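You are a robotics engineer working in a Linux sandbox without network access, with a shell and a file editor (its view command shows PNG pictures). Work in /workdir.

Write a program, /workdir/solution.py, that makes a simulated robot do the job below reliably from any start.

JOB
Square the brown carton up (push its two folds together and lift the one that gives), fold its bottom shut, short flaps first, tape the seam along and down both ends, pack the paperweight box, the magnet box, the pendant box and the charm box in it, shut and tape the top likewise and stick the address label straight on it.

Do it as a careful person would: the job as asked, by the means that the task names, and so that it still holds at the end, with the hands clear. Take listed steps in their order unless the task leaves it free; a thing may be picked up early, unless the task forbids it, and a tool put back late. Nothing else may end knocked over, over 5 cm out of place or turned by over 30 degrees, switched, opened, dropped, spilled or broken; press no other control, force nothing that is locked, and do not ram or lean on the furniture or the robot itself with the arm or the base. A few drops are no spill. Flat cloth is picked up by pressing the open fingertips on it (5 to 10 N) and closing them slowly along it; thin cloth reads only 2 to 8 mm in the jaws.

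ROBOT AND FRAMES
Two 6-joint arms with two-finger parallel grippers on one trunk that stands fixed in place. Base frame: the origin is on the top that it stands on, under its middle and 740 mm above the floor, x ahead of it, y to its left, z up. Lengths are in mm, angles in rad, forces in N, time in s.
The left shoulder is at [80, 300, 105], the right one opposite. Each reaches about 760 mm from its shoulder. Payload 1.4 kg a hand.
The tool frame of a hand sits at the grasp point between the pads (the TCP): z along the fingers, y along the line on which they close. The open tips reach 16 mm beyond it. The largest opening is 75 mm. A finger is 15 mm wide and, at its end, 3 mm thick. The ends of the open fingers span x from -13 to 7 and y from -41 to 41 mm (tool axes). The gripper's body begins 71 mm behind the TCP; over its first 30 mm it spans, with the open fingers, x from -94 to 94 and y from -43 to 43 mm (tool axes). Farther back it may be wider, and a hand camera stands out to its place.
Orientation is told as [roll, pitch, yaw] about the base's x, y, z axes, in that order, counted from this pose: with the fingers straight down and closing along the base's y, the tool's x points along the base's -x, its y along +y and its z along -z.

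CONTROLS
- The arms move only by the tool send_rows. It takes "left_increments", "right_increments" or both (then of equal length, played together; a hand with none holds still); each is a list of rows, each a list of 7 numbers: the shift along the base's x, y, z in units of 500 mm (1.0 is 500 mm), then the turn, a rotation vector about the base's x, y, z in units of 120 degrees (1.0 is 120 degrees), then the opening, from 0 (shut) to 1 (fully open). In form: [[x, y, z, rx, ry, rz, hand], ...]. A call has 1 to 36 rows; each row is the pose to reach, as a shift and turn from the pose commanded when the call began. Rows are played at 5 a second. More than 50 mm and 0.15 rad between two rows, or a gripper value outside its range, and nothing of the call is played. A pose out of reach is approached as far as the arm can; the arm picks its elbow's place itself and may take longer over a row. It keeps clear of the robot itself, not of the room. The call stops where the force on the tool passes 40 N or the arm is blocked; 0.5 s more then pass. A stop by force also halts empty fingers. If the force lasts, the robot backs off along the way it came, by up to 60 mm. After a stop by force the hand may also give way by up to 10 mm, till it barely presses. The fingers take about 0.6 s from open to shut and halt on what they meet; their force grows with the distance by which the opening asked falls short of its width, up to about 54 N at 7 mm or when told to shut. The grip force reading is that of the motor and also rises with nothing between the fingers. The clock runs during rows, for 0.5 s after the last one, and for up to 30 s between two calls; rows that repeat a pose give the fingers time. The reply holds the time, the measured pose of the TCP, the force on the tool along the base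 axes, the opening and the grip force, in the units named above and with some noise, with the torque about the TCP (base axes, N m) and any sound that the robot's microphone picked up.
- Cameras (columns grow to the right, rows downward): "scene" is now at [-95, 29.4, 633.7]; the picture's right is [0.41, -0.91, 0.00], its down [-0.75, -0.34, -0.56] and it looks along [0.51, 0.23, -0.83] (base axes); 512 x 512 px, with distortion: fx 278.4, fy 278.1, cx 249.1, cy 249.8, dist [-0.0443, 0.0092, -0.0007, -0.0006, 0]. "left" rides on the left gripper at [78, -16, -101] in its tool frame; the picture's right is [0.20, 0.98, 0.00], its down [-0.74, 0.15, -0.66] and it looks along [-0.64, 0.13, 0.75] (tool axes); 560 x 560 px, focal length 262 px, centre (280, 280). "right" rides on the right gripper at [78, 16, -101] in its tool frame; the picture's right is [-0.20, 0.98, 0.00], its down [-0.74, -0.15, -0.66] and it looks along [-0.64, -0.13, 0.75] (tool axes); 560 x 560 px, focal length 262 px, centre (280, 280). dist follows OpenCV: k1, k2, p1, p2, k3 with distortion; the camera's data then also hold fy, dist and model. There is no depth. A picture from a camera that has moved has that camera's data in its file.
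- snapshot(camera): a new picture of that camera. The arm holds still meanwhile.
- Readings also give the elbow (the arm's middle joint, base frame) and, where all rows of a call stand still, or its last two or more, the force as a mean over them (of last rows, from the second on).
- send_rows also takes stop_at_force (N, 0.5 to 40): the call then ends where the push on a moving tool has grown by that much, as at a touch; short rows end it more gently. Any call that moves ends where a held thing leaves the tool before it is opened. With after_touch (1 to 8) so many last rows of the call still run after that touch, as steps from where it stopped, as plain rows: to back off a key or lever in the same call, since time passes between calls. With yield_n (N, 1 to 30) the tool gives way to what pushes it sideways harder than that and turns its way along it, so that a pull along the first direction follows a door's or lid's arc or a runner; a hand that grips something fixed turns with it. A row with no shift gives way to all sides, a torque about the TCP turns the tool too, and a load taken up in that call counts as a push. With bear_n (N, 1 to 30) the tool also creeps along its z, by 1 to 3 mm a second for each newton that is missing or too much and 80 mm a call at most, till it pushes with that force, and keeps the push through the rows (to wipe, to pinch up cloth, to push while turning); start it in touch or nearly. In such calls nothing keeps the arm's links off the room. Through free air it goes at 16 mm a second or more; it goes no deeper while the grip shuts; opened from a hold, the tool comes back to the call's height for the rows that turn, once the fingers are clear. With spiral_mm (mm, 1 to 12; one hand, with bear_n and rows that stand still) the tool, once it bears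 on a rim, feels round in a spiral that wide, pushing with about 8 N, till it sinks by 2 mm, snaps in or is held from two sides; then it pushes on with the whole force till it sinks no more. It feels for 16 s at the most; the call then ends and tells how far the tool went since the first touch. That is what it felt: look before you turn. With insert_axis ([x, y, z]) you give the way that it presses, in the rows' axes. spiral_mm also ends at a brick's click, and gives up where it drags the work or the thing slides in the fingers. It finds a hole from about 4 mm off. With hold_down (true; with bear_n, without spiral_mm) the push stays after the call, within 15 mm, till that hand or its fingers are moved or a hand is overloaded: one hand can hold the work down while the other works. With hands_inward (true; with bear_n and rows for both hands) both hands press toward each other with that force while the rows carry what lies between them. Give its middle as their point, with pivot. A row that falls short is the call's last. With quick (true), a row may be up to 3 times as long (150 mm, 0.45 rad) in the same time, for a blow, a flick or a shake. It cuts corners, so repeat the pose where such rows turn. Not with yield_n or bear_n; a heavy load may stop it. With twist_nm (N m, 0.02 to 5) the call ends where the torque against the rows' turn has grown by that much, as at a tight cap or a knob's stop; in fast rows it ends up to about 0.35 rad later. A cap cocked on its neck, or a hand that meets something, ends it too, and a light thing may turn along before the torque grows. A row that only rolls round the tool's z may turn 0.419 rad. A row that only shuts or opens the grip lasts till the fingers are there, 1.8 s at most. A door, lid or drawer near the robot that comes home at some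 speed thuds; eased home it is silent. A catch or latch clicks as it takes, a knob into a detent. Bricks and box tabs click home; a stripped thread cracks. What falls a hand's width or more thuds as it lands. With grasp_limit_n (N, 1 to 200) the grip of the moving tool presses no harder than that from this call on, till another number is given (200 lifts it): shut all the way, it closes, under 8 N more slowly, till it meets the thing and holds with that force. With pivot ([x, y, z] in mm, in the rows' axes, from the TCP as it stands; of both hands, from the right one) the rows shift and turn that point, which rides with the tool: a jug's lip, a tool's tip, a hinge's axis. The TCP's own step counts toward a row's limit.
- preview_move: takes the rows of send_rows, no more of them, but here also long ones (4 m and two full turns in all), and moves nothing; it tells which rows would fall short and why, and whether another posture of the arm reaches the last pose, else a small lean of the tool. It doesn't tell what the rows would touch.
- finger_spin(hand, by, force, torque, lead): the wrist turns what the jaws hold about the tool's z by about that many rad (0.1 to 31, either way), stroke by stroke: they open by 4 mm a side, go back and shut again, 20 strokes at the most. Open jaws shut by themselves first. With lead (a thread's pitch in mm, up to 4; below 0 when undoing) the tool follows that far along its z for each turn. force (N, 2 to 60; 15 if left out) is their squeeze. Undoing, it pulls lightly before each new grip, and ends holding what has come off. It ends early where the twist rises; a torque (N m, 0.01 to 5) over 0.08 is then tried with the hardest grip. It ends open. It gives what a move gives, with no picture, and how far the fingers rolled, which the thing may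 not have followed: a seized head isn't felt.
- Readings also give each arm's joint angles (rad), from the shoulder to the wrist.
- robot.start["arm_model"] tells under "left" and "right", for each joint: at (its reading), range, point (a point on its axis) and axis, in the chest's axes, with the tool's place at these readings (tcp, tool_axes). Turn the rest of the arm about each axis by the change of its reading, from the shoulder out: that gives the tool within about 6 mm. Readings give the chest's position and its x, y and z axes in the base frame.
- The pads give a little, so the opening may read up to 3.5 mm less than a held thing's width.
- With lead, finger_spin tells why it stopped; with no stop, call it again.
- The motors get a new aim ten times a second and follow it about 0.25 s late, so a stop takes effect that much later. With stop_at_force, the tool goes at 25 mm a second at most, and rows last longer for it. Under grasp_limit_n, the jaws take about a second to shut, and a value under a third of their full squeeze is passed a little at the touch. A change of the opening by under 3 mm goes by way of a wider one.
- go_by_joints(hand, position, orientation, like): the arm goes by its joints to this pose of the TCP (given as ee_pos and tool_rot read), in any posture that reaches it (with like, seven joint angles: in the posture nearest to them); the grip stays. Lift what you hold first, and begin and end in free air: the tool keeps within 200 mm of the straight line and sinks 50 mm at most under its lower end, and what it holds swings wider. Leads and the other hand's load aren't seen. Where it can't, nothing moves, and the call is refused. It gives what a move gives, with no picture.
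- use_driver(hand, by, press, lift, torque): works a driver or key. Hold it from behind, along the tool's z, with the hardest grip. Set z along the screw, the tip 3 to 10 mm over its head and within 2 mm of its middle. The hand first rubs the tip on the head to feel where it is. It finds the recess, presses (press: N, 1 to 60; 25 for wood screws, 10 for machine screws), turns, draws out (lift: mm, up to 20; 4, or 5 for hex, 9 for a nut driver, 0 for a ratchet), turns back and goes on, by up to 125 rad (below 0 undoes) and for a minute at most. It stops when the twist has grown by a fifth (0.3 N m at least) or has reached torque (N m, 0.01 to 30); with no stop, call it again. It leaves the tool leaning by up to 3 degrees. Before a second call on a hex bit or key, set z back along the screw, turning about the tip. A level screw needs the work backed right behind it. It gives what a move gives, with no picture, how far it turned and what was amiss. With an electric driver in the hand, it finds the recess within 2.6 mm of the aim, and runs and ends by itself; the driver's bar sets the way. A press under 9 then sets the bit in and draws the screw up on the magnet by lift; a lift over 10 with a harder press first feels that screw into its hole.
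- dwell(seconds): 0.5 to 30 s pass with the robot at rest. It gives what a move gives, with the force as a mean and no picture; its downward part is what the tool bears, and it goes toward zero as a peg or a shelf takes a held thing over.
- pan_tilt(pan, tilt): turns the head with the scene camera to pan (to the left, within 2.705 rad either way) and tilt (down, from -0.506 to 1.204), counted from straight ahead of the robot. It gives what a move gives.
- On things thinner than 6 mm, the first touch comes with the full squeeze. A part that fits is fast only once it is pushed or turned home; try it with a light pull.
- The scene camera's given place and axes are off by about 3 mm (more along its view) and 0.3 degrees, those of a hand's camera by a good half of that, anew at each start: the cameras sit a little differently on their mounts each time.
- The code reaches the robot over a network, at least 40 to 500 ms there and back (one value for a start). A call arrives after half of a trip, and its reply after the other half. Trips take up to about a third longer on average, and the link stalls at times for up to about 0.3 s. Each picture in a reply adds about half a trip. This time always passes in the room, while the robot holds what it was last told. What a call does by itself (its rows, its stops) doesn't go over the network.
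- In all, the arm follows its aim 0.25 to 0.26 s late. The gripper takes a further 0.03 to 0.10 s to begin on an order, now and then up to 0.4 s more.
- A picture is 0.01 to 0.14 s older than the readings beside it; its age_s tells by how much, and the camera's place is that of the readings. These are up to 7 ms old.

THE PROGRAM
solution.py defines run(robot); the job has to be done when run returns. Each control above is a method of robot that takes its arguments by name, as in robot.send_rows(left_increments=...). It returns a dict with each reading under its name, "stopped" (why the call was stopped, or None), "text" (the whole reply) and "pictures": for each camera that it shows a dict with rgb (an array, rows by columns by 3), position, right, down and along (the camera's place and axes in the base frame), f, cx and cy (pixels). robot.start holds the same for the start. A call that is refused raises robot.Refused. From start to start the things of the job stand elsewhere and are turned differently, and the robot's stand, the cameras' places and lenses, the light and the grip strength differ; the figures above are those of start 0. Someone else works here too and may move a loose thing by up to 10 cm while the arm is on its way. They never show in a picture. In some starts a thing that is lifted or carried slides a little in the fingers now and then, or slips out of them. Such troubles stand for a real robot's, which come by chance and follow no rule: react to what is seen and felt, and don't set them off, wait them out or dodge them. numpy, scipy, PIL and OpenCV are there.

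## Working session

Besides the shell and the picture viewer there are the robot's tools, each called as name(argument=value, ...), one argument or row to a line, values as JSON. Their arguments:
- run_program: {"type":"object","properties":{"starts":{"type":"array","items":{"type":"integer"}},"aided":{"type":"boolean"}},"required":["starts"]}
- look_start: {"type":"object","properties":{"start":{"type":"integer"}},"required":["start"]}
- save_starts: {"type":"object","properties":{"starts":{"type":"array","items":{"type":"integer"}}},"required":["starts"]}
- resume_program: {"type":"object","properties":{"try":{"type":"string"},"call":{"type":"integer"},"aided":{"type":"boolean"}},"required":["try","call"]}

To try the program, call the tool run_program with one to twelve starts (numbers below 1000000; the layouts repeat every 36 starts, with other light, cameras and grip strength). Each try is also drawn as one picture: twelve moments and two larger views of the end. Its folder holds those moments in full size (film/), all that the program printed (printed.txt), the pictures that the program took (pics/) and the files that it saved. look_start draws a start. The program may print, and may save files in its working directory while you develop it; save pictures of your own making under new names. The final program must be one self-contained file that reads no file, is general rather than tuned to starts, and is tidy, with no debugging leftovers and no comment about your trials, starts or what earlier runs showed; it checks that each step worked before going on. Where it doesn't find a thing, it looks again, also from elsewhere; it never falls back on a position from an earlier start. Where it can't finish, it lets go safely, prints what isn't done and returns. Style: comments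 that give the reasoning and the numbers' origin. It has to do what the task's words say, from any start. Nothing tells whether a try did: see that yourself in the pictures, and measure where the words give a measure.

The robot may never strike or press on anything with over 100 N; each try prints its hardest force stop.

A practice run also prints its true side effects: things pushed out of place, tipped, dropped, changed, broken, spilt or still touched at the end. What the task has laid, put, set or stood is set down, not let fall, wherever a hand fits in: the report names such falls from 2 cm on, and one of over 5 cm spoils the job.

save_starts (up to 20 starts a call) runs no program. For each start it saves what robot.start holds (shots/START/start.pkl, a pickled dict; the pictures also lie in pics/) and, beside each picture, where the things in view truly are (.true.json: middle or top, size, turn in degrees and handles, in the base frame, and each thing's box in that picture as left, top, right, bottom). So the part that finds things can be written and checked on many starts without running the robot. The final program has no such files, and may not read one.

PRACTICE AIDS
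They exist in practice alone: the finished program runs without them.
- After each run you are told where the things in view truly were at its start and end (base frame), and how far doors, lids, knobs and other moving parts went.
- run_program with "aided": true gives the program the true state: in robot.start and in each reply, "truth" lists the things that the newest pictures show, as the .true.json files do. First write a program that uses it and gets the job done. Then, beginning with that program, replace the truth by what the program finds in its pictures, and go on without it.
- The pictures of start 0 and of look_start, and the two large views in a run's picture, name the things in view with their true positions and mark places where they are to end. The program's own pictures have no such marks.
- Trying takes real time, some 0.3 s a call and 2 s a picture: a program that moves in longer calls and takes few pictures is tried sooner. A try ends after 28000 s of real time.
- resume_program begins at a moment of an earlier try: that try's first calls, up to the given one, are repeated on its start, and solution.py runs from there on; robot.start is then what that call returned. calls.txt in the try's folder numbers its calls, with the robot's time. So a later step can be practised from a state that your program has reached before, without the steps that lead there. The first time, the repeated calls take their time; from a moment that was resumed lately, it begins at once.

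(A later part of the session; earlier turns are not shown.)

```bash
cd /workdir && cat src/a_core.py
```

```text
import contextlib
import functools
import itertools

import numpy as np
import cv2
from scipy import ndimage, optimize
from scipy.spatial.transform import Rotation

# ---------------------------------------------------------------- geometry (mm, rad, N)

HANDS = ('left', 'right')
SIDE = {'left': 1, 'right': -1}
X, Y, UP = np.eye(3)
LEVEL = np.array([1., 1., 0.])
DEG = np.pi / 180
POINTING_DOWN = np.diag([-1., 1., -1.])     # the tool's axes at roll = pitch = yaw = 0


class Trouble(Exception):
    """A step didn't work."""


def check(condition, what):
    if not condition:
        raise Trouble(what)


def vec(*a):
    return np.array(a, float)


def norm(v):
    return float(np.linalg.norm(v))


def unit(v):
    return np.asarray(v, float) / norm(v)


def heading(a):
    return vec(np.cos(a), np.sin(a), 0)


def angle_of(v):
    return float(np.arctan2(v[1], v[0]))


def wrap(a, period=2 * np.pi):
    return (a + period / 2) % period - period / 2


def turn(v):
    """Rotation matrix of a rotation vector."""
    return cv2.Rodrigues(np.asarray(v, float))[0]


def turn_of(R):
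    return Rotation.from_matrix(R).as_rotvec()


def frame(z, x):
    """Axes with this z, and with x as near to the given one as can be."""
    z = unit(z)
    x = unit(x - z * (z @ x))
    return np.column_stack([x, np.cross(z, x), z])


def down(yaw, lean=0., toward=None):
    """Fingers down and closing across yaw, the tips leaning out toward a heading (yaw unless given)."""
    toward = yaw if toward is None else toward
    return turn(-lean * heading(toward + np.pi / 2)) @ turn(yaw * UP) @ POINTING_DOWN


def slab(middle, yaw, length, width, z0, z1):
    """The corners of an upright box."""
    corners = np.array([(x * length / 2, y * width / 2, z) for x in (-1, 1) for y in (-1, 1) for z in (z0, z1)])
    return vec(*middle[:2], 0) + corners @ turn(yaw * UP).T


# ---------------------------------------------------------------- the arms

# Link lengths and joint ranges are those of robot.start["arm_model"], with both arms in one sign convention.
NOMINAL_BASE = {'left': vec(60, 300, 105), 'right': vec(60, -300, 105)}
BASE = dict(NOMINAL_BASE)
UPPER_ARM, FOREARM, FOREARM_BEND, WRIST = 264., 252.2, 0.2402, 74.
TCP_FROM_WRIST = vec(44, 0, 166.2)
LOW = vec(-2.583, -1.536, 0.035, -1.536, -1.536, -2.059)
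HIGH = vec(2.583, 2.059, 3.054, 1.536, 1.536, 2.059)
STIFFNESS = vec(80, 80, 80, 10, 10, 10) * 1000      # N mm per rad: joint lag against the torque read
TIP = vec(0, 0, 16)                                 # the fingertips in the tool frame
NO_LIMIT = 200                                      # as a limit of the grip's force


def chain(hand, q):
    """TCP, tool axes, and a point on and the axis of each joint."""
    A = turn(q[0] * UP)
    shoulder = BASE[hand] + 20 * A[:, 0]
    elbow = shoulder + A @ turn(q[1] * Y) @ UP * UPPER_ARM
    pitch = elbow + A @ turn((q[1] + q[2] - FOREARM_BEND) * Y) @ UP * FOREARM
    H = A @ turn((q[1] + q[2] + q[3]) * Y)
    wrist = pitch + WRIST * H[:, 2]
    R = H @ turn(q[4] * X) @ turn(q[5] * UP)
    points = np.array([BASE[hand], shoulder, elbow, pitch, wrist, wrist])
    axes = np.array([UP, A[:, 1], A[:, 1], A[:, 1], H[:, 0], R[:, 2]])
    return wrist + R @ TCP_FROM_WRIST, R, points, axes


def joints_for(hand, p, R):
    """The joint angles for a pose, and how far they are from the ends of their ranges (below 0: out of reach)."""
    d = p - R @ TCP_FROM_WRIST - BASE[hand]
    yaw = angle_of(d)
    M = turn(-yaw * UP) @ R
    pitch = (np.arctan2(M[0, 2], M[2, 2]) + np.pi / 4) % (2 * np.pi) - np.pi / 4
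    out, up = np.hypot(d[0], d[1]) - 20 - WRIST * np.sin(pitch), d[2] - WRIST * np.cos(pitch)
    span = np.hypot(out, up)
    bend = np.arccos(np.clip((span ** 2 - UPPER_ARM ** 2 - FOREARM ** 2) / (2 * UPPER_ARM * FOREARM), -1, 1))
    shoulder = np.arctan2(out, up) - np.arctan2(FOREARM * np.sin(bend), UPPER_ARM + FOREARM * np.cos(bend))
    elbow = bend + FOREARM_BEND
    q = vec(yaw, shoulder, elbow, pitch - shoulder - elbow, np.arcsin(np.clip(-M[1, 2], -1, 1)),
            np.arctan2(M[1, 0], M[1, 1]))
    return q, min((q - LOW).min(), (HIGH - q).min(), (UPPER_ARM + FOREARM - span) / 100)


def reach(hand, aim):
    """joints_for an aim. High up or far out, the wrist can't bend enough for the fingers to point down: they then
    lean outward about the aim's point, till the wrist has 0.1 rad to spare."""
    R = aim.R
    for _ in range(30):
        q, margin = joints_for(hand, aim.p - R @ aim.at, R)
        over = q[3] - (HIGH[3] - .1)
        if over < .001:
            break
        R = turn(-min(.4 * over, .06) * heading(q[0] + np.pi / 2)) @ R
    return q, margin


def torques(hand, q, force, at):
    """Joint torques with which the arm pushes with force at a point of the tool."""
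    p, R, points, axes = chain(hand, q)
    return np.cross(axes, p + R @ at - points) @ force


def bearing(hand, p):
    return angle_of(p - BASE[hand])


class Aim:
    """Where a point of the tool (the fingertips unless given) is to be, the tool's axes, the opening in mm (None:
    as it is) and the force with which that point is to push there."""

    def __init__(self, p, R, gap=None, push=(0, 0, 0), at=TIP):
        self.p, self.R, self.gap, self.push, self.at = np.array(p, float), R, gap, np.array(push, float), at

    def but(self, shift=0., **changes):
        a = Aim(self.p + shift, self.R, self.gap, self.push, self.at)
        a.__dict__.update(changes)
        return a

    def back(self, by):
        """The same, drawn back along the fingers and not pushing."""
        return self.but(-by * self.R[:, 2], push=np.zeros(3))


PARK = {h: Aim((330, SIDE[h] * 420, 230), down(SIDE[h] * .4, .6)) for h in HANDS}       # out of the head's view of the work

# Balls (x, y, z, radius) that cover a finger and the rest of the hand, in the tool frame, and the camera's mast.
# The sizes are those of the robot's own parts as its cameras show them.
FINGER_BALLS = np.array([(-2, 2, 7, 9), (-8, 3, -12, 15), (-18, 4, -38, 24), (-55, 2, -47, 19), (-80, 2, -54, 13)], float)
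HAND_BALLS = np.array([(x, y, -77, 24) for x in (-10, -44, -77) for y in (-25, 25)]
                      + [(-44, 0, -120, 34), (-44, 0, -166, 36), (25, 0, -118, 12), (52, 0, -113, 17)], float)
CAMERA_BALL = {'left': vec(86, -17, -111, 26), 'right': vec(86, 17, -111, 26)}
MAST_BALLS = np.array([(0, 0, 30, 52), (0, 0, 90, 48), (-130, 0, 640, 90)]
                      + [(-160 * t, 0, 130 + 490 * t, 24) for t in np.linspace(0, 1, 14)])
NO_BALLS = np.zeros((0, 4))
ARM_BALLS = 16      # the last balls of Arms.balls: from the wrist's motor back to the foot


def gaps_between(A, B):
    return np.linalg.norm(A[:, None, :3] - B[None, :, :3], axis=2) - A[:, None, 3] - B[None, :, 3]


class Block:
    """Something to keep clear of: an upright box with this heading round each of its parts. The boxes go on far
    under the table, so that the gap to a thing's footprint is the one along the table, even where they overlap."""

    def __init__(self, parts, yaw):
        self.R = turn(yaw * UP)
        low, high = (np.array([end(part @ self.R, axis=0) for part in parts]) for end in (np.min, np.max))
        low[:, 2] = -1000
        self.middles, self.halves = (high + low)[:, None] / 2, (high - low)[:, None] / 2

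    def floor(self):
        """Points all over its footprint, as balls without a radius."""
        steps = np.linspace(-1, 1, 13)
        points = (self.middles + self.halves * vec(*[(x, y, 0) for x in steps for y in steps])).reshape(-1, 3)
        return np.c_[points @ self.R.T, 0 * points[:, 0]]

    def gaps(self, balls):
        d = np.abs(balls[:, :3] @ self.R - self.middles) - self.halves
        return (np.linalg.norm(np.maximum(d, 0), axis=2) + np.minimum(d.max(2), 0)).min(0) - balls[:, 3]


def plain_block(middle, yaw, length, width, height):
    return Block([slab(middle, yaw, length, width, 0, height)], yaw)


class Arms:
    """Moves both arms. The joints are springs of known stiffness, so a force is had by commanding the joints
    beyond the pose by torque / stiffness, and a surface is felt by how far the tool stays behind. All angles kept
    here are true ones: the reading plus that joint's offset."""

    def __init__(self, robot):
        self.robot, self.reply = robot, robot.start
        BASE.update(NOMINAL_BASE)
        self.offset = {h: np.zeros(6) for h in HANDS}
        self.shift = {h: np.zeros(3) for h in HANDS}
        self.home = {h: self.joints(h) for h in HANDS}
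        self.sent = dict(self.home)
        self.aim = {h: Aim(self.point(h), self.axes(h), 75.) for h in HANDS}
        self.load = dict.fromkeys(HANDS)            # weight of a held tool and where in the tool frame it acts
        self.held = dict.fromkeys(HANDS, NO_BALLS)      # balls that cover what the hand holds
        self.blocks = {}
        self.sounds = []
        self.chance = np.random.default_rng(0)

    def call(self, name, **arguments):
        self.reply = getattr(self.robot, name)(**arguments)
        for line in self.reply['text'].split('\n'):
            if line.startswith('heard:'):
                self.sounds += line[6:].replace(',', ' ').split()
        return self.reply

    def heard(self):
        """The sounds since this was last asked."""
        sounds, self.sounds = self.sounds, []
        return sounds

    def joints(self, hand):
        R = Rotation.from_euler('xyz', self.reply[hand + '_tool_rot']).as_matrix() @ POINTING_DOWN
        return joints_for(hand, self.reply[hand + '_ee_pos'] + self.shift[hand], R)[0] + self.offset[hand]

    def axes(self, hand):
        return chain(hand, self.joints(hand))[1]

    def point(self, hand, at=TIP):
        p, R = chain(hand, self.joints(hand))[:2]
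        return p + R @ at

    def gap(self, hand):
        return self.reply[hand + '_gripper_width']

    def force(self, hand):
        return np.array(self.reply[hand + '_ft_force'])

    def set_offset(self, hand, offset, shift):
        self.shift[hand], BASE[hand] = shift, NOMINAL_BASE[hand] + shift
        self.sent[hand] = self.sent[hand] + offset - self.offset[hand]
        self.offset[hand] = offset
        self.aim[hand] = Aim(*chain(hand, self.sent[hand])[:2], self.aim[hand].gap, at=0 * X)

    def command(self, hand, aim):
        q, margin = reach(hand, aim)
        if margin < -0.1:
            raise Trouble(f'the {hand} hand cannot reach {aim.p.round()}')
        torque = torques(hand, q, aim.push, aim.at)
        if self.load[hand]:
            torque = torque + torques(hand, q, self.load[hand][0] * UP, self.load[hand][1])
        return np.clip(q + torque / STIFFNESS, LOW + .02 + self.offset[hand], HIGH - .02 + self.offset[hand])

    def between(self, hand, start, q0, end, t, by_joints):
        if by_joints:
            return q0 + t * (self.command(hand, end) - q0)
        p0 = start.p + start.R @ (end.at - start.at)
        R = turn(t * turn_of(end.R @ start.R.T)) @ start.R
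        aim = Aim(p0 + t * (end.p - p0), R, None, start.push + t * (end.push - start.push), end.at)
        return self.command(hand, aim) + (1 - t) * (q0 - self.command(hand, start))     # a change of load fades in

    def move(self, left=None, right=None, speed=150., spin=.65, by_joints=False, rest=0, **options):
        """Takes each hand through an aim or a list of aims; the two lists are kept in step. Speeds are per
        second; rest is a number of rows for which the last pose is kept."""
        ways = {h: w if isinstance(w, list) else [w] for h, w in zip(HANDS, (left, right)) if w is not None}
        rows, last = {h: [] for h in ways}, dict(self.sent)
        for i in range(max(map(len, ways.values()))):
            ends = {h: w[min(i, len(w) - 1)] for h, w in ways.items()}
            ends = {h: a if a.gap is not None else a.but(gap=self.aim[h].gap) for h, a in ends.items()}
            count = 1
            while True:
                part = {h: [self.between(h, self.aim[h], last[h], ends[h], (k + 1) / count, by_joints)
                            for k in range(count)] for h in ways}
                over = max(self.excess(h, [last[h]] + part[h], speed, spin) for h in ways)
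                if over <= 1:
                    break
                if count > 150:
                    raise Trouble('the way to a pose passes a twist of the wrist')
                count = max(count + 1, int(np.ceil(count * over)))
            for h in ways:
                gaps = np.linspace(self.aim[h].gap, ends[h].gap, count + 1)[1:]
                rows[h] += zip(part[h], gaps)
                self.aim[h], last[h] = ends[h], part[h][-1]
        self.play({h: r + r[-1:] * rest for h, r in rows.items()}, **options)

    def follow(self, *stages, **options):
        """move, through stages that each hold an aim for every hand that takes part."""
        self.move(**{h: [stage[h] for stage in stages] for h in stages[0]}, **options)

    def settle(self, along=np.ones(3), speed=80, **aims):
        """Goes to the aims, then on by what friction and sag have left of the way. Returns those additions."""
        self.move(**aims, speed=speed)
        extra = {h: along * np.clip(a.p - self.point(h, a.at), -20, 20) for h, a in aims.items()}
        self.move(**{h: a.but(extra[h]) for h, a in aims.items()}, speed=speed)
        return extra

    def as_read(self, hand, q):
        p, R = chain(hand, q - self.offset[hand])[:2]
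        return p - self.shift[hand], R

    def excess(self, hand, qs, speed, spin):
        """The longest of these rows, in parts of what is allowed (five rows a second, 50 mm and 0.15 rad at most).
        Near a twist of the wrist its joints swing much faster than the tool, so they get a limit of their own."""
        poses = [self.as_read(hand, q) for q in qs]
        return max(abs(np.diff(qs, axis=0)).max() / .25,
                   *(max(norm(b[0] - a[0]) / min(speed / 5, 49), norm(turn_of(b[1] @ a[1].T)) / min(spin / 5, .148))
                     for a, b in zip(poses, poses[1:])))

    def play(self, rows, **arguments):
        for first in range(0, len(next(iter(rows.values()))), 36):
            for h, r in rows.items():
                p0, R0 = self.as_read(h, self.sent[h])
                arguments[h + '_increments'] = [
                    [*((p - p0) / 500).tolist(), *(turn_of(R @ R0.T) / (120 * DEG)).tolist(), float(gap / 75)]
                    for (p, R), gap in ((self.as_read(h, q), gap) for q, gap in r[first:first + 36])]
            reply = self.call('send_rows', **arguments)
            self.sent.update({h: r[first:first + 36][-1][0] for h, r in rows.items()})
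            if reply['stopped'] or 'out of reach' in reply['text']:
                why = reply['stopped'] or next(s for s in reply['text'].split('\n') if 'out of reach' in s)
                self.relax()
                raise Trouble(f'a move ended early ({why})')

    def relax(self):
        """A call that ends early changes the commanded poses of both hands. This makes them known ones again:
        where the hands are."""
        for h in HANDS:
            self.aim[h] = Aim(self.point(h), self.axes(h), self.aim[h].gap)
            self.sent[h] = self.command(h, self.aim[h])
            p, R = self.as_read(h, self.sent[h])
            try:
                self.call('go_by_joints', hand=h, position=p.tolist(),
                          orientation=Rotation.from_matrix(R @ POINTING_DOWN).as_euler('xyz').tolist())
            except self.robot.Refused:
                self.sent[h] = self.joints(h)

    def grip(self, hand, gap, **options):
        self.move(**{hand: self.aim[hand].but(gap=gap)}, rest=5 if options else 3, **options)

    def withdraw(self, hand):
        """Backs a hand out of what it is in or on: along its fingers or, where that is out of reach, straight up."""
        for _ in range(5):
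            gaps = self.clearances(hand, self.sent[hand], self.fixed_balls(hand))
            if min(gaps[2], *gaps[5:]) > 20:
                return
            ways = self.aim[hand].back(35).but(12 * UP), self.aim[hand].but(35 * UP)
            self.move(**{hand: min(ways, key=lambda aim: self.crowding({hand: aim}, touching=self.blocks) // 1500)}, speed=80)

    def balls(self, hand, q, gap=None):
        """Balls that cover the arm and what it holds."""
        p, R, (foot, shoulder, elbow, pitch, wrist, _), axes = chain(hand, q)
        finger = FINGER_BALLS + vec(0, (self.aim[hand].gap if gap is None else gap) / 2, 0, 0)
        tool = np.vstack([self.held[hand], finger, finger * vec(1, -1, 1, 1), HAND_BALLS, CAMERA_BALL[hand]])
        forearm = turn(FOREARM_BEND * axes[1]) @ (pitch - elbow) * np.cos(FOREARM_BEND)     # it is set off the elbow
        arm = [(*(wrist - 58 * axes[4]), 44), (*((pitch + wrist) / 2 - 40 * axes[4]), 38), (*pitch, 40)]
        arm += [(*(pitch - t * forearm), r) for t, r in ((.17, 34), (.34, 34), (.5, 36), (.67, 40), (.84, 62), (1, 46))] + [(*elbow, 46)]
        arm += [(*(elbow + t * (shoulder - elbow)), 36) for t in (.2, .4, .6, .8, 1)] + [(*(foot - 55 * UP), 46)]
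        return np.vstack([np.c_[p + tool[:, :3] @ R.T, tool[:, 3]], arm])

    def clearances(self, hand, q, fixed, gap=None, touching=()):
        """Gaps to the table, to what stands behind the robot, to fixed balls, to the arm itself, to the space over
        the arm's foot (where a pose no longer fixes the posture) and to each block."""
        B = self.balls(hand, q, gap)
        out = (chain(hand, q)[2][4] - BASE[hand]) @ heading(q[0])
        return vec((B[:-3, 2] - B[:-3, 3]).min(), (B[:, 0] - B[:, 3]).min() + 170, gaps_between(B, fixed).min(),
                   gaps_between(B[:-ARM_BALLS], B[-7:]).min(), out - 130,
                   *(k.gaps(B[:-2]).min() for name, k in self.blocks.items() if name not in touching))

    def crowding(self, *stages, touching=(), alone=False):
        """How ill the arms fit into these stages: the sum of the squares by which each clearance, and the joints'
        margin at 200 mm per rad, falls short of 25 mm. A lean that the reach forces on a hand counts likewise.
        With alone, an arm that has no aim in a stage is taken to be out of the way."""
        total = 0
        for stage in stages:
            postures = {h: reach(h, aim) for h, aim in stage.items()}
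            for h, (q, margin) in postures.items():
                other = HANDS[h == 'left']
                fixed = (np.vstack([MAST_BALLS, self.balls(other, postures[other][0], stage[other].gap)]) if other in stage
                         else MAST_BALLS if alone else self.fixed_balls(h))
                room = np.r_[200 * margin, 25 - 100 * norm(chain(h, q)[1] - stage[h].R),
                             self.clearances(h, q, fixed, stage[h].gap, touching)]
                total += (np.maximum(25 - room, 0) ** 2 + 10 * np.minimum(room, 0) ** 2).sum()
        return total

    def fixed_balls(self, hand):
        other = HANDS[hand == 'left']
        return np.vstack([MAST_BALLS, self.balls(other, self.joints(other))])

    def route(self, hand, aim):
        """Joint angles through which the arm gets to an aim, 25 mm clear of everything: straight, or else along two
        random trees grown from both ends. Where an end is nearer to something, the gap may grow by 1 in 12 from there."""
        start, end, fixed = self.sent[hand], self.command(hand, aim), self.fixed_balls(hand)
        gap = max(self.aim[hand].gap, aim.gap or 0)
        at_start, at_end = (self.clearances(hand, q, fixed, gap) for q in (start, end))
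        check(at_end[2] > 3, f'the {hand} hand has no room at {aim.p.round()}')
        lever = vec(500, 500, 400, 250, 200, 150)       # mm that a part of the hand moves per rad of each joint

        def roomy(q):
            need = np.minimum(at_start + norm((q - start) * lever) / 12, at_end + norm((q - end) * lever) / 12)
            return (self.clearances(hand, q, fixed, gap) >= np.minimum(need - 5, 25)).all()

        def free(a, b):
            steps = int(norm((b - a) * lever) / 20) + 2
            order = sorted(range(1, steps + 1), key=lambda k: -(k & -k))        # coarse ones first
            return all(roomy(a + (b - a) * k / steps) for k in order)

        def nearest(ways, q):
            return ways[np.linalg.norm((np.array([way[-1] for way in ways]) - q) * lever, axis=1).argmin()]

        if free(start, end):
            return []
        trees = [[start]], [[end]]      # each tree as the ways from its root
        for k in range(4000):
            own, other = trees[k % 2], trees[1 - k % 2]
            target = start + (end - start) * self.chance.random() + self.chance.normal(size=6) * (100 + k / 5) / lever
            way = nearest(own, target)
            step = np.clip(target, LOW + .12, HIGH - .12) - way[-1]
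            node = way[-1] + step * min(1, 150 / norm(step * lever))
            if free(way[-1], node):
                own.append(way + [node])
                rest = nearest(other, node)
                if free(node, rest[-1]):
                    way, short = (own[-1] + rest[::-1])[::1 - 2 * (k % 2)], []
                    while len(way) > 1:         # corners are cut where that is free
                        way = way[next(i for i in range(len(way) - 1, 0, -1) if i == 1 or free(way[0], way[i])):]
                        short.append(way[0])
                    return short[:-1]
        raise Trouble(f'there is no free way for the {hand} hand to {aim.p.round()}')

    def travel(self, **aims):
        """Takes the hands to these aims round whatever is in the way, one after the other. If each is in the
        other's way, one is parked first."""
        for hand, aim in aims.items():
            try:
                detour = self.route(hand, aim)
                break
            except Trouble:
                if len(aims) == 1:
                    raise
        else:
            self.travel(right=PARK['right'])
            hand, aim, detour = 'left', aims['left'], self.route('left', aims['left'])
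        for leg in [Aim(*chain(hand, q)[:2], at=0 * X) for q in detour] + [aim]:        # it halts at each corner
            self.move(**{hand: leg}, by_joints=True, speed=170 if self.load[hand] else 230, spin=.73)
        if norm(self.point(hand, aim.at) - aim.p) > 45:
            self.relax()
            raise Trouble(f'the {hand} hand has not arrived at {aim.p.round()}')
        if len(aims) == 2:
            self.travel(**{h: a for h, a in aims.items() if h != hand})
```

```bash
cd /workdir && cat src/b_sight.py
```

```text
# ---------------------------------------------------------------- pictures

# A pixel's tint is log(red / green), log(blue / green), each less that of the table top in the same camera, which
# takes out the light and the camera's cast. A colour is a direction of tint in degrees, a tolerance, and the least
# and greatest strength; the least is about half that of the pure colour, so an outline falls where the edge is.
COLOURS = {'card': (-52, 20, .22, 9), 'wood': (-57, 25, .135, .31), 'floor': (-45, 40, .06, .19),
           'red': (-3, 17, .35, 9), 'roll': (-50, 24, .2, 9), 'paperweight box': (175, 35, .27, 9),
           'magnet box': (-32, 12, .42, 9), 'pendant box': (-97, 22, .33, 9), 'charm box': (105, 35, .24, 9)}
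GOODS = tuple(name for name in COLOURS if name.endswith('box'))
CIRCLE = np.array([heading(a) for a in np.arange(20) * np.pi / 10])


class Picture:
    """A picture with its camera's place; balls cover the robot as it stood."""

    def __init__(self, camera, data, balls):
        self.camera, self.balls = camera, balls
        self.log = np.log(cv2.GaussianBlur(data['rgb'].astype(np.float32), (0, 0), .6) + 4)
        self.given = np.array(data['position']), frame(data['along'], np.array(data['right']))
        self.position, self.axes = self.given
        self.focal, self.centre = vec(data['f'], data.get('fy', data['f'])), vec(data['cx'], data['cy'])
        self.distortion = np.array(data.get('dist', np.zeros(5)))
        self.table = np.zeros(3, np.float32)        # the table top's log colour

    def distorted(self, u):
        k1, k2, p1, p2, k3 = self.distortion
        x, y, r = u[..., :1], u[..., 1:], np.minimum((u * u).sum(-1, keepdims=True), 4)
        return u * (1 + r * (k1 + r * (k2 + r * k3)) + 2 * (p1 * y + p2 * x)) + r * vec(p2, p1)

    def pixels(self, points):
        d = (points - self.position) @ self.axes
        return self.centre + self.focal * self.distorted(np.clip(d[..., :2] / np.maximum(d[..., 2:], 1e-3), -4, 4))

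    def onto(self, pixels, z):
        """Where the rays of these pixels come down to the height z (far off if they don't)."""
        seen = u = ((pixels - self.centre) / self.focal).reshape(-1, 2)
        for _ in range(4):
            u = u + seen - self.distorted(u)
        rays = np.c_[u, np.ones(len(u))] @ self.axes.T
        return self.position + rays * (self.position[2] - z) / np.maximum(-rays[:, 2:], 1e-3)

    def sample(self, image, points):
        """The image's values at a grid of points; 0 where they are out of view."""
        u = (self.pixels(points) - .5).astype(np.float32)
        return cv2.remap(image.astype(np.float32), u[..., 0], u[..., 1], cv2.INTER_LINEAR)

    def mask(self, colour):
        """How far each pixel, from 0 to 1, is of a colour."""
        log = self.log - self.table
        red, blue, light = log[..., 0] - log[..., 1], log[..., 2] - log[..., 1], log[..., 1]
        strength = np.hypot(red, blue)
        if colour == 'table':
            return ((strength < .06) & (abs(light) < .4)).astype(np.float32)
        if colour == 'dark':
            return ((strength < .25) & (light < -.5)).astype(np.float32)
        if colour == 'white':       # paper is lighter than the table by 0.25 and bluer by 0.04; its print is closed over
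            white = (strength < .15) & (light + 2 * blue > .17)
            return cv2.morphologyEx(white.astype(np.float32), cv2.MORPH_CLOSE, np.ones((3, 3)))
        hue, tolerance, least, most = COLOURS[colour]
        right = (abs(wrap(np.arctan2(blue, red) - hue * DEG)) < tolerance * DEG) & (strength < most)
        mask = right * np.clip((strength / least - .75) * 2, 0, 1)
        return np.maximum(mask, holes(mask)) if colour in (*GOODS, 'card') else mask        # an emblem, a label, the goods inside

    def cover(self, parts):
        """The pixels that these convex parts cover."""
        image = np.zeros(self.log.shape[:2], np.uint8)
        for part in parts:
            if ((part - self.position) @ self.axes[:, 2]).min() > 5:
                cv2.fillConvexPoly(image, cv2.convexHull(self.pixels(part).astype(np.int32)), 1)
        return image

    def robot(self):
        """The pixels that the robot may hide; what rides with the camera needs no margin."""
        away = np.linalg.norm(self.balls[:, :3] - self.position, axis=1)
        return self.cover(b[:3] + (b[3] + 8 * (d > 180)) * CIRCLE @ frame(b[:3] - self.position, vec(.3, .5, .8)).T
                          for b, d in zip(self.balls, away) if d > b[3] + 20)


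def holes(mask):
    return ndimage.binary_fill_holes(mask > .5) & (mask <= .5)


def grid(x0, x1, y0, y1, z, cell):
    """Points on a level plane, x by rows and y by columns."""
    x, y = np.meshgrid(np.arange(x0, x1, cell), np.arange(y0, y1, cell), indexing='ij')
    return np.dstack([x, y, 0 * x + z])


class View:
    """The surroundings of a shape in one picture, in cells of about cell mm, for comparing outlines."""

    def __init__(self, picture, mask, hidden, parts, cell):
        self.picture, points = picture, np.vstack(parts)
        per_mm = picture.focal[0] / norm(points.mean(0) - picture.position)
        u, margin = picture.pixels(points), (12 + 5 * cell) * per_mm
        self.corner = np.clip(u.min(0) - margin, 0, mask.shape[0] - 8).astype(int)
        end = np.clip(u.max(0) + margin, self.corner + 8, mask.shape[0]).astype(int)
        self.size = np.maximum((end - self.corner) / max(cell * per_mm, 1), 4).astype(int)
        self.scale = self.size / (end - self.corner)
        window = np.s_[self.corner[1]:end[1], self.corner[0]:end[0]]
        self.mask, self.known = (cv2.resize(a[window].astype(np.float32), tuple(self.size), interpolation=cv2.INTER_AREA)
                                 for a in (mask, np.maximum(1 - hidden, mask)))

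    def draw(self, parts):
        image = np.zeros(4 * self.size[::-1], np.uint8)         # four times as fine, for parts of a cell
        for part in parts:
            u = (self.picture.pixels(part) - self.corner) * self.scale * 4 - .5
            cv2.fillConvexPoly(image, cv2.convexHull((u * 16).astype(np.int32)), 255, shift=4)
        return cv2.resize(image, tuple(self.size), interpolation=cv2.INTER_AREA) / np.float32(255)

    def misfit(self, parts):
        return cv2.GaussianBlur(self.draw(parts) * self.known - self.mask, (0, 0), 1.1).ravel()

    def overlap(self, parts):
        """Cells that both the shape and the colour cover, and those that either does near the shape."""
        drawn = self.draw(parts)
        near = cv2.dilate(drawn, np.ones((9, 9))) > 0
        return vec(np.minimum(drawn * self.known, self.mask).sum(), np.maximum(drawn * self.known, self.mask)[near].sum())


def fit(pictures, colour, shape, guess, steps, others=(), cells=(12, 5, 2), trust=0):
    """The numbers for which shape(numbers), a list of convex parts, best covers a colour, and the share of overlap.
    Each of steps moves the outline by about 1 mm. The robot and the other parts given may hide some of it; where
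    they hide nearly all, the share tends to trust."""
    x, steps = np.array(guess, float), np.array(steps, float)
    layers = [(p, p.mask(colour) * (1 - p.cover(others)), p.robot() | p.cover(others)) for p in pictures]
    for cell in cells:
        for _ in range(10):
            views = [View(*layer, shape(x), cell) for layer in layers]

            def misfit(at):
                parts = shape(at)
                return np.concatenate([v.misfit(parts) for v in views])

            now = misfit(x)
            slopes = np.column_stack([misfit(x + d / 2) - misfit(x - d / 2) for d in np.diag(steps * cell)])
            change = np.clip(np.linalg.solve(slopes.T @ slopes + .15 * np.eye(len(x)), -slopes.T @ now), -2.5, 2.5)
            x += change * steps * cell
            if abs(change).max() < .12:
                break
    both, either = sum(v.overlap(shape(x)) for v in views)
    return x, (both + 40 * trust) / (either + 10 + 30 * trust)


def search(pictures, z, layers, within):
    """The places and headings at which patterns, drawn round the origin, best match their colours at the height z.
    Layers holds for each colour its convex parts and those that cover them."""
    cell, half = 5, 48
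    points, maps = grid(*within, z, cell), []
    for colour, _, _ in layers:
        masks = [(p, p.mask(colour)) for p in pictures]
        votes = sum(p.sample(2 * m - np.maximum(1 - p.robot(), m), points) for p, m in masks)
        maps.append(np.pad(np.clip(votes, -1, 1), half))
    yaws, scores = np.arange(60) * np.pi / 30, []
    for yaw in yaws:
        score = 0
        for votes, (_, parts, covers) in zip(maps, layers):
            pattern = np.zeros((2 * half + 1,) * 2, np.float32)
            for part, value in [(p, 1) for p in parts] + [(p, 0) for p in covers]:
                u = (part @ turn(yaw * UP).T)[:, 1::-1] / cell + half
                cv2.fillConvexPoly(pattern, cv2.convexHull(u.round().astype(np.int32)), value)
            rim = cv2.dilate(pattern, np.ones((7, 7))) - pattern        # there the colour must end
            score = score + cv2.matchTemplate(votes, pattern - rim / 2, cv2.TM_CCORR) / pattern.sum()
        scores.append(score)
    scores, found = np.array(scores), []
    for _ in range(3):
        k, i, j = np.unravel_index(scores.argmax(), scores.shape)
        found.append(vec(*points[i, j, :2], yaws[k]))
        scores[:, max(i - 10, 0):i + 11, max(j - 10, 0):j + 11] = -9       # the next lies at least 50 mm away
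    return found


# ---------------------------------------------------------------- the cameras, and the arms' true place

LANDMARK_HEIGHT = {**dict.fromkeys(GOODS, 48), 'hub': 54}


def landmarks(picture):
    """The pixels of the goods' emblems and of the tape roll's hub. Each is a hole in another colour, and so is
    wholly in view if it is found at all. Its middle is taken on its own level, not in the slanted picture."""
    found = {}
    for name, z in LANDMARK_HEIGHT.items():
        hue, tolerance, least, _ = COLOURS['roll' if name == 'hub' else name]
        log = picture.log - picture.table
        red, blue = log[..., 0] - log[..., 1], log[..., 2] - log[..., 1]
        outer = (abs(wrap(np.arctan2(blue, red) - hue * DEG)) < tolerance * DEG) & (np.hypot(red, blue) > least)
        inner = picture.mask('red') > .5 if name == 'hub' else (np.hypot(red, blue) < .2) & (log[..., 1] > 0)
        labels, _ = ndimage.label(holes(outer))
        for k, window in enumerate(ndimage.find_objects(labels), 1):
            hole = labels[window] == k
            if hole.sum() < 12 or inner[window][hole].mean() < .4:
                continue
            points = picture.onto(np.argwhere(hole)[:, ::-1] + vec(window[1].start, window[0].start) + .5, z)
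            depth = (points - picture.position) @ picture.axes[:, 2]
            area = depth ** 3 / picture.focal.prod() / (picture.position[2] - z)        # of each pixel, on that level
            middle = area @ points / area.sum()
            usual = 4400 if name == 'hub' else 650      # mm2: a disc 75 mm across; a star or a round figure
            if abs(np.log(area.sum() / usual)) < (.4 if name == 'hub' else 1.1) and middle[0] > 20 and depth.max() < 1200:
                found[name] = picture.pixels(middle)
    return found


class Eyes:
    """Takes pictures, and finds how far the cameras and the joints are from where they are read."""

    def __init__(self, arms):
        self.arms, self.pan = arms, None
        self.error = {c: np.zeros(6) for c in ('scene', *HANDS)}        # shift and turn of each camera on its mount
        self.tables = {c: [] for c in self.error}
        self.mount = {}
        for h in HANDS:
            p, R = chain(h, arms.joints(h))[:2]
            position, axes = Picture(h, arms.reply['pictures'][h], None).given
            self.mount[h] = (position - p) @ R, R.T @ axes

    def turn_head(self, pan):
        if pan != self.pan:
            self.arms.call('pan_tilt', pan=float(pan), tilt=.95)        # that tilt looks at the middle of the table
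            self.pan = pan

    def look(self, camera):
        data = self.arms.robot.snapshot(camera=camera)['pictures'][camera]
        picture = Picture(camera, data, np.vstack([self.arms.balls(h, self.arms.joints(h)) for h in HANDS]))
        if camera in HANDS:
            R = picture.axes @ self.mount[camera][1].T
            picture.joints = joints_for(camera, picture.position - R @ self.mount[camera][0] + self.arms.shift[camera], R)[0]
        self.place(picture)
        points = grid(-40, 380, -340, 340, 0, 6)        # the arms stand on the table, so it spans this much
        seen = picture.sample(picture.log, points)[picture.sample(1 - picture.robot(), points) > .99]
        grey = seen[(np.hypot(*(seen[:, ::2] - seen[:, 1:2]).T) < .18) & (seen[:, 1] > 4.4)]
        if len(grey) > 250:
            self.tables[camera].append(np.median(grey, 0))
        picture.table = np.median(self.tables[camera] or self.tables['scene'], 0)
        return picture

    def place(self, picture, error=None, offset=None, shift=0.):
        """Sets a picture's camera where it truly was."""
        error = self.error[picture.camera] if error is None else error
        position, axes = picture.given
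        if picture.camera in HANDS:
            offset = self.arms.offset[picture.camera] if offset is None else offset
            p, R = chain(picture.camera, picture.joints + offset)[:2]
            position, axes = p + shift + R @ self.mount[picture.camera][0], R @ self.mount[picture.camera][1]
        picture.position, picture.axes = position + axes @ error[:3], axes @ turn(error[3:])

    def look_round(self):
        pictures = []
        for pan in (-.75, .75, 0):
            self.turn_head(pan)
            pictures.append(self.look('scene'))
        return pictures

    def viewpoints(self, hand, target, count, chance):
        """Poses, as unlike as chance makes them, in which a hand's camera sees a target beyond the fingertips."""
        arms, found = self.arms, []
        sight = frame(vec(-.35, 0, .94), X)             # in the tool frame: the upper half of the picture
        nearest = max(170, norm(target - BASE[hand]) - 480)
        fixed = arms.fixed_balls(hand)
        for _ in range(4000):
            toward = unit(chance.normal(size=3) - 1.2 * UP)
            aim = Aim(target - toward * chance.uniform(nearest, nearest + 170),
                      frame(toward, chance.normal(size=3)) @ sight.T, 75., at=self.mount[hand][0])
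            q, margin = joints_for(hand, aim.p - aim.R @ aim.at, aim.R)
            if toward[2] < -.4 and margin > .12 and aim.p[2] < 480 and arms.clearances(hand, q, fixed, 75).min() > 30:
                found.append((q, aim))
                if len(found) == count:
                    break
        return found

    def tour(self, hand, targets):
        """Pictures of the targets from many postures of an arm, the nearer target twice as often."""
        arms, chance, pictures = self.arms, np.random.default_rng(1), []
        near, far = sorted(targets, key=lambda t: norm(t - BASE[hand] * vec(1, .4, 1)))
        poses = self.viewpoints(hand, near, 9, chance) + self.viewpoints(hand, far, 5, chance)
        while poses:
            poses.sort(key=lambda pose: norm((pose[0] - arms.sent[hand]) * vec(3, 2, 2, 1, 1, 1)))
            try:
                arms.travel(**{hand: poses.pop(0)[1]})
            except Trouble:
                continue
            pictures.append(self.look(hand))
        return pictures

    def adjust(self, pictures):
        """Fits the landmarks' places, the cameras' errors, the joints' offsets and a shift of each arm's foot to
        the pictures. Each unknown is counted in its usual size: 3 mm and 0.3 degrees for the head's camera, half
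        that for a hand's, 0.7 degrees for the big joints and 2 for the wrist's.
        At the home posture the readings are true to 3 mm along the table, which ties the shift to the offsets."""
        seen, home = [(p, landmarks(p)) for p in pictures], self.arms.home
        rough = {n: np.median([p.onto(f[n], z)[0] for p, f in seen if n in f], 0)
                 for n, z in LANDMARK_HEIGHT.items() if any(n in f for _, f in seen)}
        seen = [(p, {n: u for n, u in f.items() if norm(p.onto(u, rough[n][2])[0] - rough[n]) < 130}) for p, f in seen]
        camera_size, joint_size = vec(3, 3, 3, .3 * DEG, .3 * DEG, .3 * DEG), vec(.7, .7, .7, 2, 2, 2) * DEG

        def unpack(x):
            errors = {'scene': (x[:6] * camera_size,)}
            for h, y in zip(HANDS, (x[6:21], x[21:36])):
                moved = chain(h, home[h] + y[6:12] * joint_size)[0] - chain(h, home[h])[0]
                errors[h] = y[:6] * camera_size * .6, y[6:12] * joint_size, (3 * y[12:] - moved) * vec(1, 1, 0) + y[14] * UP
            return errors, {n: p + d * vec(100, 100, 1) for (n, p), d in zip(rough.items(), x[36:].reshape(-1, 3))}

        def misses(x):
            errors, places = unpack(x)
            for p, _ in seen:
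                self.place(p, *errors[p.camera])
            return np.concatenate([p.pixels(places[n]) - u for p, f in seen for n, u in f.items()])

        x = np.zeros(36 + 3 * len(rough))
        for trusted in (30, 6, 2):      # pixels; a greater miss, as of a thing moved meanwhile, counts ever less
            x = optimize.least_squares(lambda x: np.r_[trusted * np.arctan(misses(x) / trusted) / 1.2, x], x,
                                       max_nfev=12, ftol=1e-3).x
        check(np.median(abs(misses(x))) < 1.5, 'the pictures do not agree with the readings of the arms')
        errors = unpack(x)[0]
        self.error = {c: e[0] for c, e in errors.items()}
        for h in HANDS:
            self.arms.set_offset(h, *errors[h][1:])
```

```bash
cd /workdir && cat src/c_things.py src/d_bench.py
```

```text
# ---------------------------------------------------------------- the things

# Sizes are measured on the things. A pose is x, y and a heading, followed by whatever else of the thing can change.
LONG, SHORT, FLAP = 203., 143., 70.         # the carton from hinge to hinge, and a flap
BODY, CARD = 104., 4.                       # its height when shut, and the thickness of the card
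FLAT, OPEN = 339., 241.                     # from fold to fold when flat; its height with the flaps of both ends open


def at(pose, x=0., y=0., z=0.):
    """A point given in the axes of a pose."""
    return vec(pose[0], pose[1], z) + x * heading(pose[2]) + y * heading(pose[2] + np.pi / 2)


def flat_shape(pose):
    """The flat carton, heading from the fold that stays down to the one that gives; its bottom flaps lie to the right."""
    return [slab(pose, pose[2], FLAT, OPEN, 0, 11)]


def tube_shape(pose):
    """The opened carton on its front wall, heading as when flat; then the angle to which the short walls have risen."""
    x, z = (SHORT + CARD) * np.cos(pose[3]), (SHORT + CARD) * np.sin(pose[3])
    return [np.array([at(pose, s * (LONG + CARD) / 2 + t * x, y, t * z)
                      for s in (-1, 1) for t in (0, 1) for y in (-OPEN / 2, OPEN / 2)])]


def box_shape(pose, top):
    """The upright carton, heading along its seam; then how far the upper flaps are folded (the long ones on the left
    and the right, and the short ones), and how far it is out of square."""
    parts = [slab((0, 0), 0, 201, 141, 0, top)]         # as they look: the corners are rounded, the flaps cut back
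    for s, long_angle in zip((1, -1), pose[3:5]):
        parts.append(np.array([(x, s * (70.5 - r * np.sin(long_angle)), top - 2 + r * np.cos(long_angle))
                               for x in (-96, 96) for r in (0, 73)]))
        parts.append(np.array([(s * (100.5 - r * np.sin(pose[5])), y, top - 5 + r * np.cos(pose[5]))
                               for y in (-67, 67) for r in (0, 75)]))
    return [at(pose) + part @ np.array([heading(pose[2]), heading(pose[2] + np.pi / 2 + pose[6]), UP]) for part in parts]


def good_shape(pose):
    """One of the goods; then the height of what it stands on."""
    return [slab(pose, pose[2], 54, 54, pose[3], pose[3] + 40)]


def board_shape(pose):
    return [slab(pose, pose[2], 200, 200, 0, 8)]


# The tape gun lies on its side and heads toward its roller. Its red parts are the handle and the hub of the roll.
GUN_RED = [slab((-88, -18), 0, 130, 20, 17, 41), vec(37, 8.5, 54) + 37.5 * CIRCLE]
GUN_ROLL = np.vstack([vec(37, 8.5, z) + 54 * CIRCLE for z in (4, 54)])
GUN_GRIP, GUN_ROLLER, ROLLER_RADIUS = vec(-40, -18, 29), vec(141, -50, 29), 12.5


def gun_shape(pose, parts=GUN_RED):
    return [at(pose) + part @ turn(pose[2] * UP).T for part in parts]


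def gun_bulk(pose):
    return gun_shape(pose, GUN_RED + [GUN_ROLL, slab((125, -35), 0, 58, 56, 2, 56)])


LABEL_LENGTH, LABEL_WIDTH, FEEDER_TOP = 114., 76., 75.


def label_shape(pose, z=FEEDER_TOP):
    """The label, heading toward the end that stands out over the feeder."""
    return [slab(pose, pose[2], LABEL_LENGTH, LABEL_WIDTH, z, z + .3)]


def feeder_shape(pose):
    return [slab(at(pose, -26), pose[2], 118, 120, 0, FEEDER_TOP)]


def label_bulk(pose):
    return label_shape(pose) + feeder_shape(pose)


class Kind:
    """How a thing is recognised: the colour and shape that are compared, the change of each of the pose's numbers
    that moves its outline by 1 mm, the turn after which it looks the same, and all that it fills."""

    def __init__(self, colour, shape, steps, symmetry, bulk=None, least=.7, cells=(12, 5, 2)):
        self.colour, self.shape, self.steps, self.symmetry = colour, shape, (1, 1, *steps), symmetry
        self.bulk, self.least, self.cells = bulk or (lambda pose: [np.vstack(shape(pose))]), least, cells


ON_FLAPS = BODY + FLAP
KINDS = {'flat': Kind('card', flat_shape, (.006,), np.pi, least=.8),
         'tube': Kind('card', tube_shape, (.006, .008), np.pi, least=.85),
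         'upturned': Kind('card', lambda pose: box_shape(pose, ON_FLAPS), (.008, .02, .02, .02, .012), np.pi, least=.85),
         'upright': Kind('card', lambda pose: box_shape(pose, BODY), (.008, .02, .02, .02, .012), np.pi, least=.85),
         'gun': Kind('red', gun_shape, (.008,), 2 * np.pi, gun_bulk, least=.55),
         'label': Kind('white', label_shape, (.02,), 2 * np.pi, label_bulk, least=.55, cells=(8, 4, 2)),
         'board': Kind('wood', board_shape, (.008,), np.pi / 2, least=.55),
         **{name: Kind(name, good_shape, (.03, 0), np.pi / 2, least=.5, cells=(8, 4, 2)) for name in GOODS}}


def table_edges(pictures):
    """The table's front, right and left edge: where, going outward, grey gives way to the floor's beige."""
    points = grid(0, 800, -1000, 1000, 0, 5)
    votes = np.clip(sum(p.sample((p.mask('table') - 2 * p.mask('floor')) * (1 - p.robot()), points) for p in pictures), -2, 1)
    front = 5 * np.cumsum(votes[:, 130:270].sum(1)).argmax()
    across = votes[:front // 5].sum(0)
    return front, -5 * np.cumsum(across[200::-1]).argmax(), 5 * np.cumsum(across[200:]).argmax()


def slot_side(pictures, pose):
    """1 if the flat carton heads as its pose says, -1 if the other way. The slots between the flaps of its upper
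    layer are dark lines that lie 30 mm from the middle, toward the fold that stays down."""
    depth = np.zeros(2)
    for p in pictures:
        light, known = p.log[..., 1], (1 - p.robot())
        for k, side in enumerate((-30, 30)):
            for y in (-85, 85):
                points = np.array([[at(pose, side + dx, y + dy, 10) for dx in range(-16, 17)] for dy in range(-24, 25, 3)])
                if p.sample(known, points).min() > .99:
                    profile = p.sample(light, points).mean(0)
                    depth[k] = max(depth[k], min(profile[:6].mean(), profile[-6:].mean()) - profile.min())
    return 1 if depth[0] >= depth[1] else -1


# ---------------------------------------------------------------- the bench

FEET = [plain_block(NOMINAL_BASE[h], 0, 92, 200, 20) for h in HANDS] + [plain_block((0, 0), 0, 104, 104, 20)]


class Bench:
    """The robot, and where the things on the table were last seen."""

    def __init__(self, robot):
        self.arms = Arms(robot)
        self.eyes = Eyes(self.arms)
        self.pose, self.home = {}, {}       # home: where a thing that was moved out of its place belongs
        self.form = 'flat'                  # of the carton
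        self.table = 600, -1000, 1000       # its front, right and left edge
        self.packed = []
        self.label_side = None              # from which side the label was pinched
        self.tries = 0                      # how often the present step has failed
        self.carrying = None                # the hand, the thing, the pose that it had, and the aim of the grip

    def kind(self, name):
        return KINDS[self.form if name == 'carton' else name]

    def note(self, name, pose):
        if name in GOODS:       # they start on the board, but may be moved or fall off it
            off = 'board' in self.pose and self.arms.blocks['board'].gaps(vec([*pose[:2], 0, 0]))[0] > 0
            pose = np.r_[pose[:3], 0 if off else 8]
        self.pose[name] = np.array(pose, float)
        self.arms.blocks[name] = Block(self.kind(name).bulk(pose), pose[2])

    def forget(self, name):
        self.pose.pop(name, None)
        self.arms.blocks.pop(name, None)

    def release(self):
        """Notes that nothing is carried any more."""
        hand, self.carrying = self.carrying[0], None
        self.arms.load[hand], self.arms.held[hand] = None, NO_BALLS

    def room(self, block, but):
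        """The gap between a block and the nearest foot or other thing."""
        others = FEET + [b for name, b in self.arms.blocks.items() if name != but]
        return min(b.gaps(block.floor()).min() for b in others)

    def look(self, camera, toward):
        if camera == 'scene':
            self.eyes.turn_head(.75 * np.sign(toward[1]) * (abs(toward[1]) > 330))
        return self.eyes.look(camera)

    def look_at_load(self, hand, *cameras):
        """Pictures in which what a hand holds doesn't count as a part of the robot."""
        balls, self.arms.held[hand] = self.arms.held[hand], NO_BALLS
        pictures = [self.look(camera, self.arms.point(hand)) for camera in cameras]
        self.arms.held[hand] = balls
        return pictures

    def match(self, name, pictures, guess, trust=0):
        """Fits a thing to pictures. Things that stand on it, or could be taken for it, are left out."""
        kind = self.kind(name)
        unclear = {'card': ('board', 'gun', *GOODS), 'wood': ('carton', *GOODS), 'red': ('magnet box',),
                   'magnet box': ('gun',)}.get(kind.colour, ())
        others = [part for n in unclear if n in self.pose for part in self.kind(n).bulk(self.pose[n])]
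        if name == 'board':     # in warm light the floor has the same colour
            front, right, left = self.table
            others += [slab(p, 0, 400, 400, 0, 0) for p in ((front + 195, guess[1]), (guess[0], right - 195), (guess[0], left + 195))]
        return fit(pictures, kind.colour, kind.shape, guess, kind.steps, others, kind.cells, trust)

    def hunt(self, name, pictures, least):
        """Whether these pictures show a thing anywhere on the table; its pose is noted."""
        kind, (front, right, left) = self.kind(name), self.table
        known = self.pose.get(name, vec(0, 0, 0, 8)[:len(kind.steps)])
        origin = np.r_[0, 0, 0, known[3:]]
        parts = kind.shape(origin)
        layers = [(kind.colour, parts, [])] + [('dark', feeder_shape(origin), parts)] * (name == 'label')
        top = np.vstack(parts)[:, 2].max()
        for guess in search(pictures, top if top < 100 else top / 2, layers, (0, front, right, left)):
            turns = range(4 if top > 100 else 1)        # a tall thing's outline on a level says little about its heading
            pose, overlap = max((self.match(name, pictures, np.r_[guess + k * np.pi / 4 * UP, known[3:]]) for k in turns),
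                                key=lambda match: match[1])
            if overlap > least and pose[0] < front and right < pose[1] < left:
                pose[2] = known[2] + wrap(pose[2] - known[2], kind.symmetry)
                self.note(name, pose)
                return True
        return False

    def find(self, name, pictures=()):
        """Searches for a thing: in these pictures, then with the free hands elsewhere and through their cameras."""
        chance = np.random.default_rng(2)
        for attempt in range(4):
            if pictures and self.hunt(name, pictures, self.kind(name).least - .04 * attempt):
                return
            check(attempt < 3, f'the {name} is not to be seen')
            pictures = []
            for h in HANDS:
                if self.carrying and self.carrying[0] == h:
                    continue
                target = at(self.pose[name]) if name in self.pose and attempt < 2 else vec(250, SIDE[h] * 250 * attempt, 0)
                try:
                    for _, aim in self.eyes.viewpoints(h, target, attempt, chance) if attempt else ():
                        self.arms.travel(**{h: aim})
                        pictures.append(self.eyes.look(h))
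                    self.arms.travel(**{h: PARK[h]})
                except Trouble:
                    pass
            pictures += self.eyes.look_round()

    def see(self, name, *cameras):
        """The pose of a thing, from a new look with the head and these hands."""
        pictures = [self.look(c, self.pose[name]) for c in ('scene', *cameras)]
        pose, overlap = self.match(name, pictures, self.pose[name])
        if overlap > self.kind(name).least:
            self.note(name, pose)
        else:
            self.find(name, pictures)
        return self.pose[name]

    def confirm(self, names, *cameras, within=15):
        """A last look before things are touched, with the hands staying where they are: someone may have moved them."""
        pictures = [self.look(c, self.pose[names[0]]) for c in ('scene', *cameras)]
        for name in names:
            pose, overlap = self.match(name, pictures, self.pose[name], trust=1)
            moved = norm((pose - self.pose[name])[:3] / self.kind(name).steps[:3])
            check(moved < within and overlap > self.kind(name).least - .1, f'the {name} has moved')

    def box(self):
        """The middle of the standing carton's top, its heading, and unit vectors along and across its seam."""
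        x, y, a = self.pose['carton'][:3]
        return vec(x, y, BODY if self.form == 'upright' else ON_FLAPS), a, heading(a), heading(a + np.pi / 2)

    def expect_flaps(self, long, short):
        self.note('carton', np.r_[self.pose['carton'][:3], long * DEG, long * DEG, short * DEG, self.pose['carton'][6]])

    def work_y(self):
        """The carton is worked on a little right of the middle, which suits the left hand's taping, but 140 mm
        (its half diagonal and a margin) from the things on either side."""
        spans = [(b.floor()[:, 1].min(), b.floor()[:, 1].max()) for n, b in self.arms.blocks.items() if n != 'carton']
        right = max([-400] + [high for low, high in spans if low + high < 0])
        left = min([400] + [low for low, high in spans if low + high > 0])
        return float(np.clip(-30, right + 140, left - 140))


def get_bearings(bench):
    """Finds the things, then uses them as landmarks to learn where the cameras and the fingertips truly are."""
    arms, eyes = bench.arms, bench.eyes
    arms.blocks['unknown'] = plain_block((300, 0), 0, 440, 1700, 80)
    pictures = eyes.look_round()
    arms.move(**{h: arms.aim[h].but(50 * UP) for h in HANDS})
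    arms.travel(**PARK)
    pictures += eyes.look_round()
    bench.table = table_edges(pictures)
    for name in ('gun', 'label', *GOODS, 'board', 'carton'):
        bench.find(name, pictures)
    if slot_side(pictures, bench.pose['carton']) < 0:
        bench.note('carton', bench.pose['carton'] + vec(0, 0, np.pi))
    for h in HANDS:
        pictures += eyes.tour(h, [at(bench.pose['board'], z=40), at(bench.pose['gun'], 37, 8, 45)])
        arms.travel(**{h: PARK[h]})
    eyes.adjust(pictures)
    del arms.blocks['unknown']
    for name in ('gun', 'label', *GOODS, 'board', 'carton'):
        pose, overlap = bench.match(name, pictures[:6], bench.pose[name])
        bench.note(name, pose)
```

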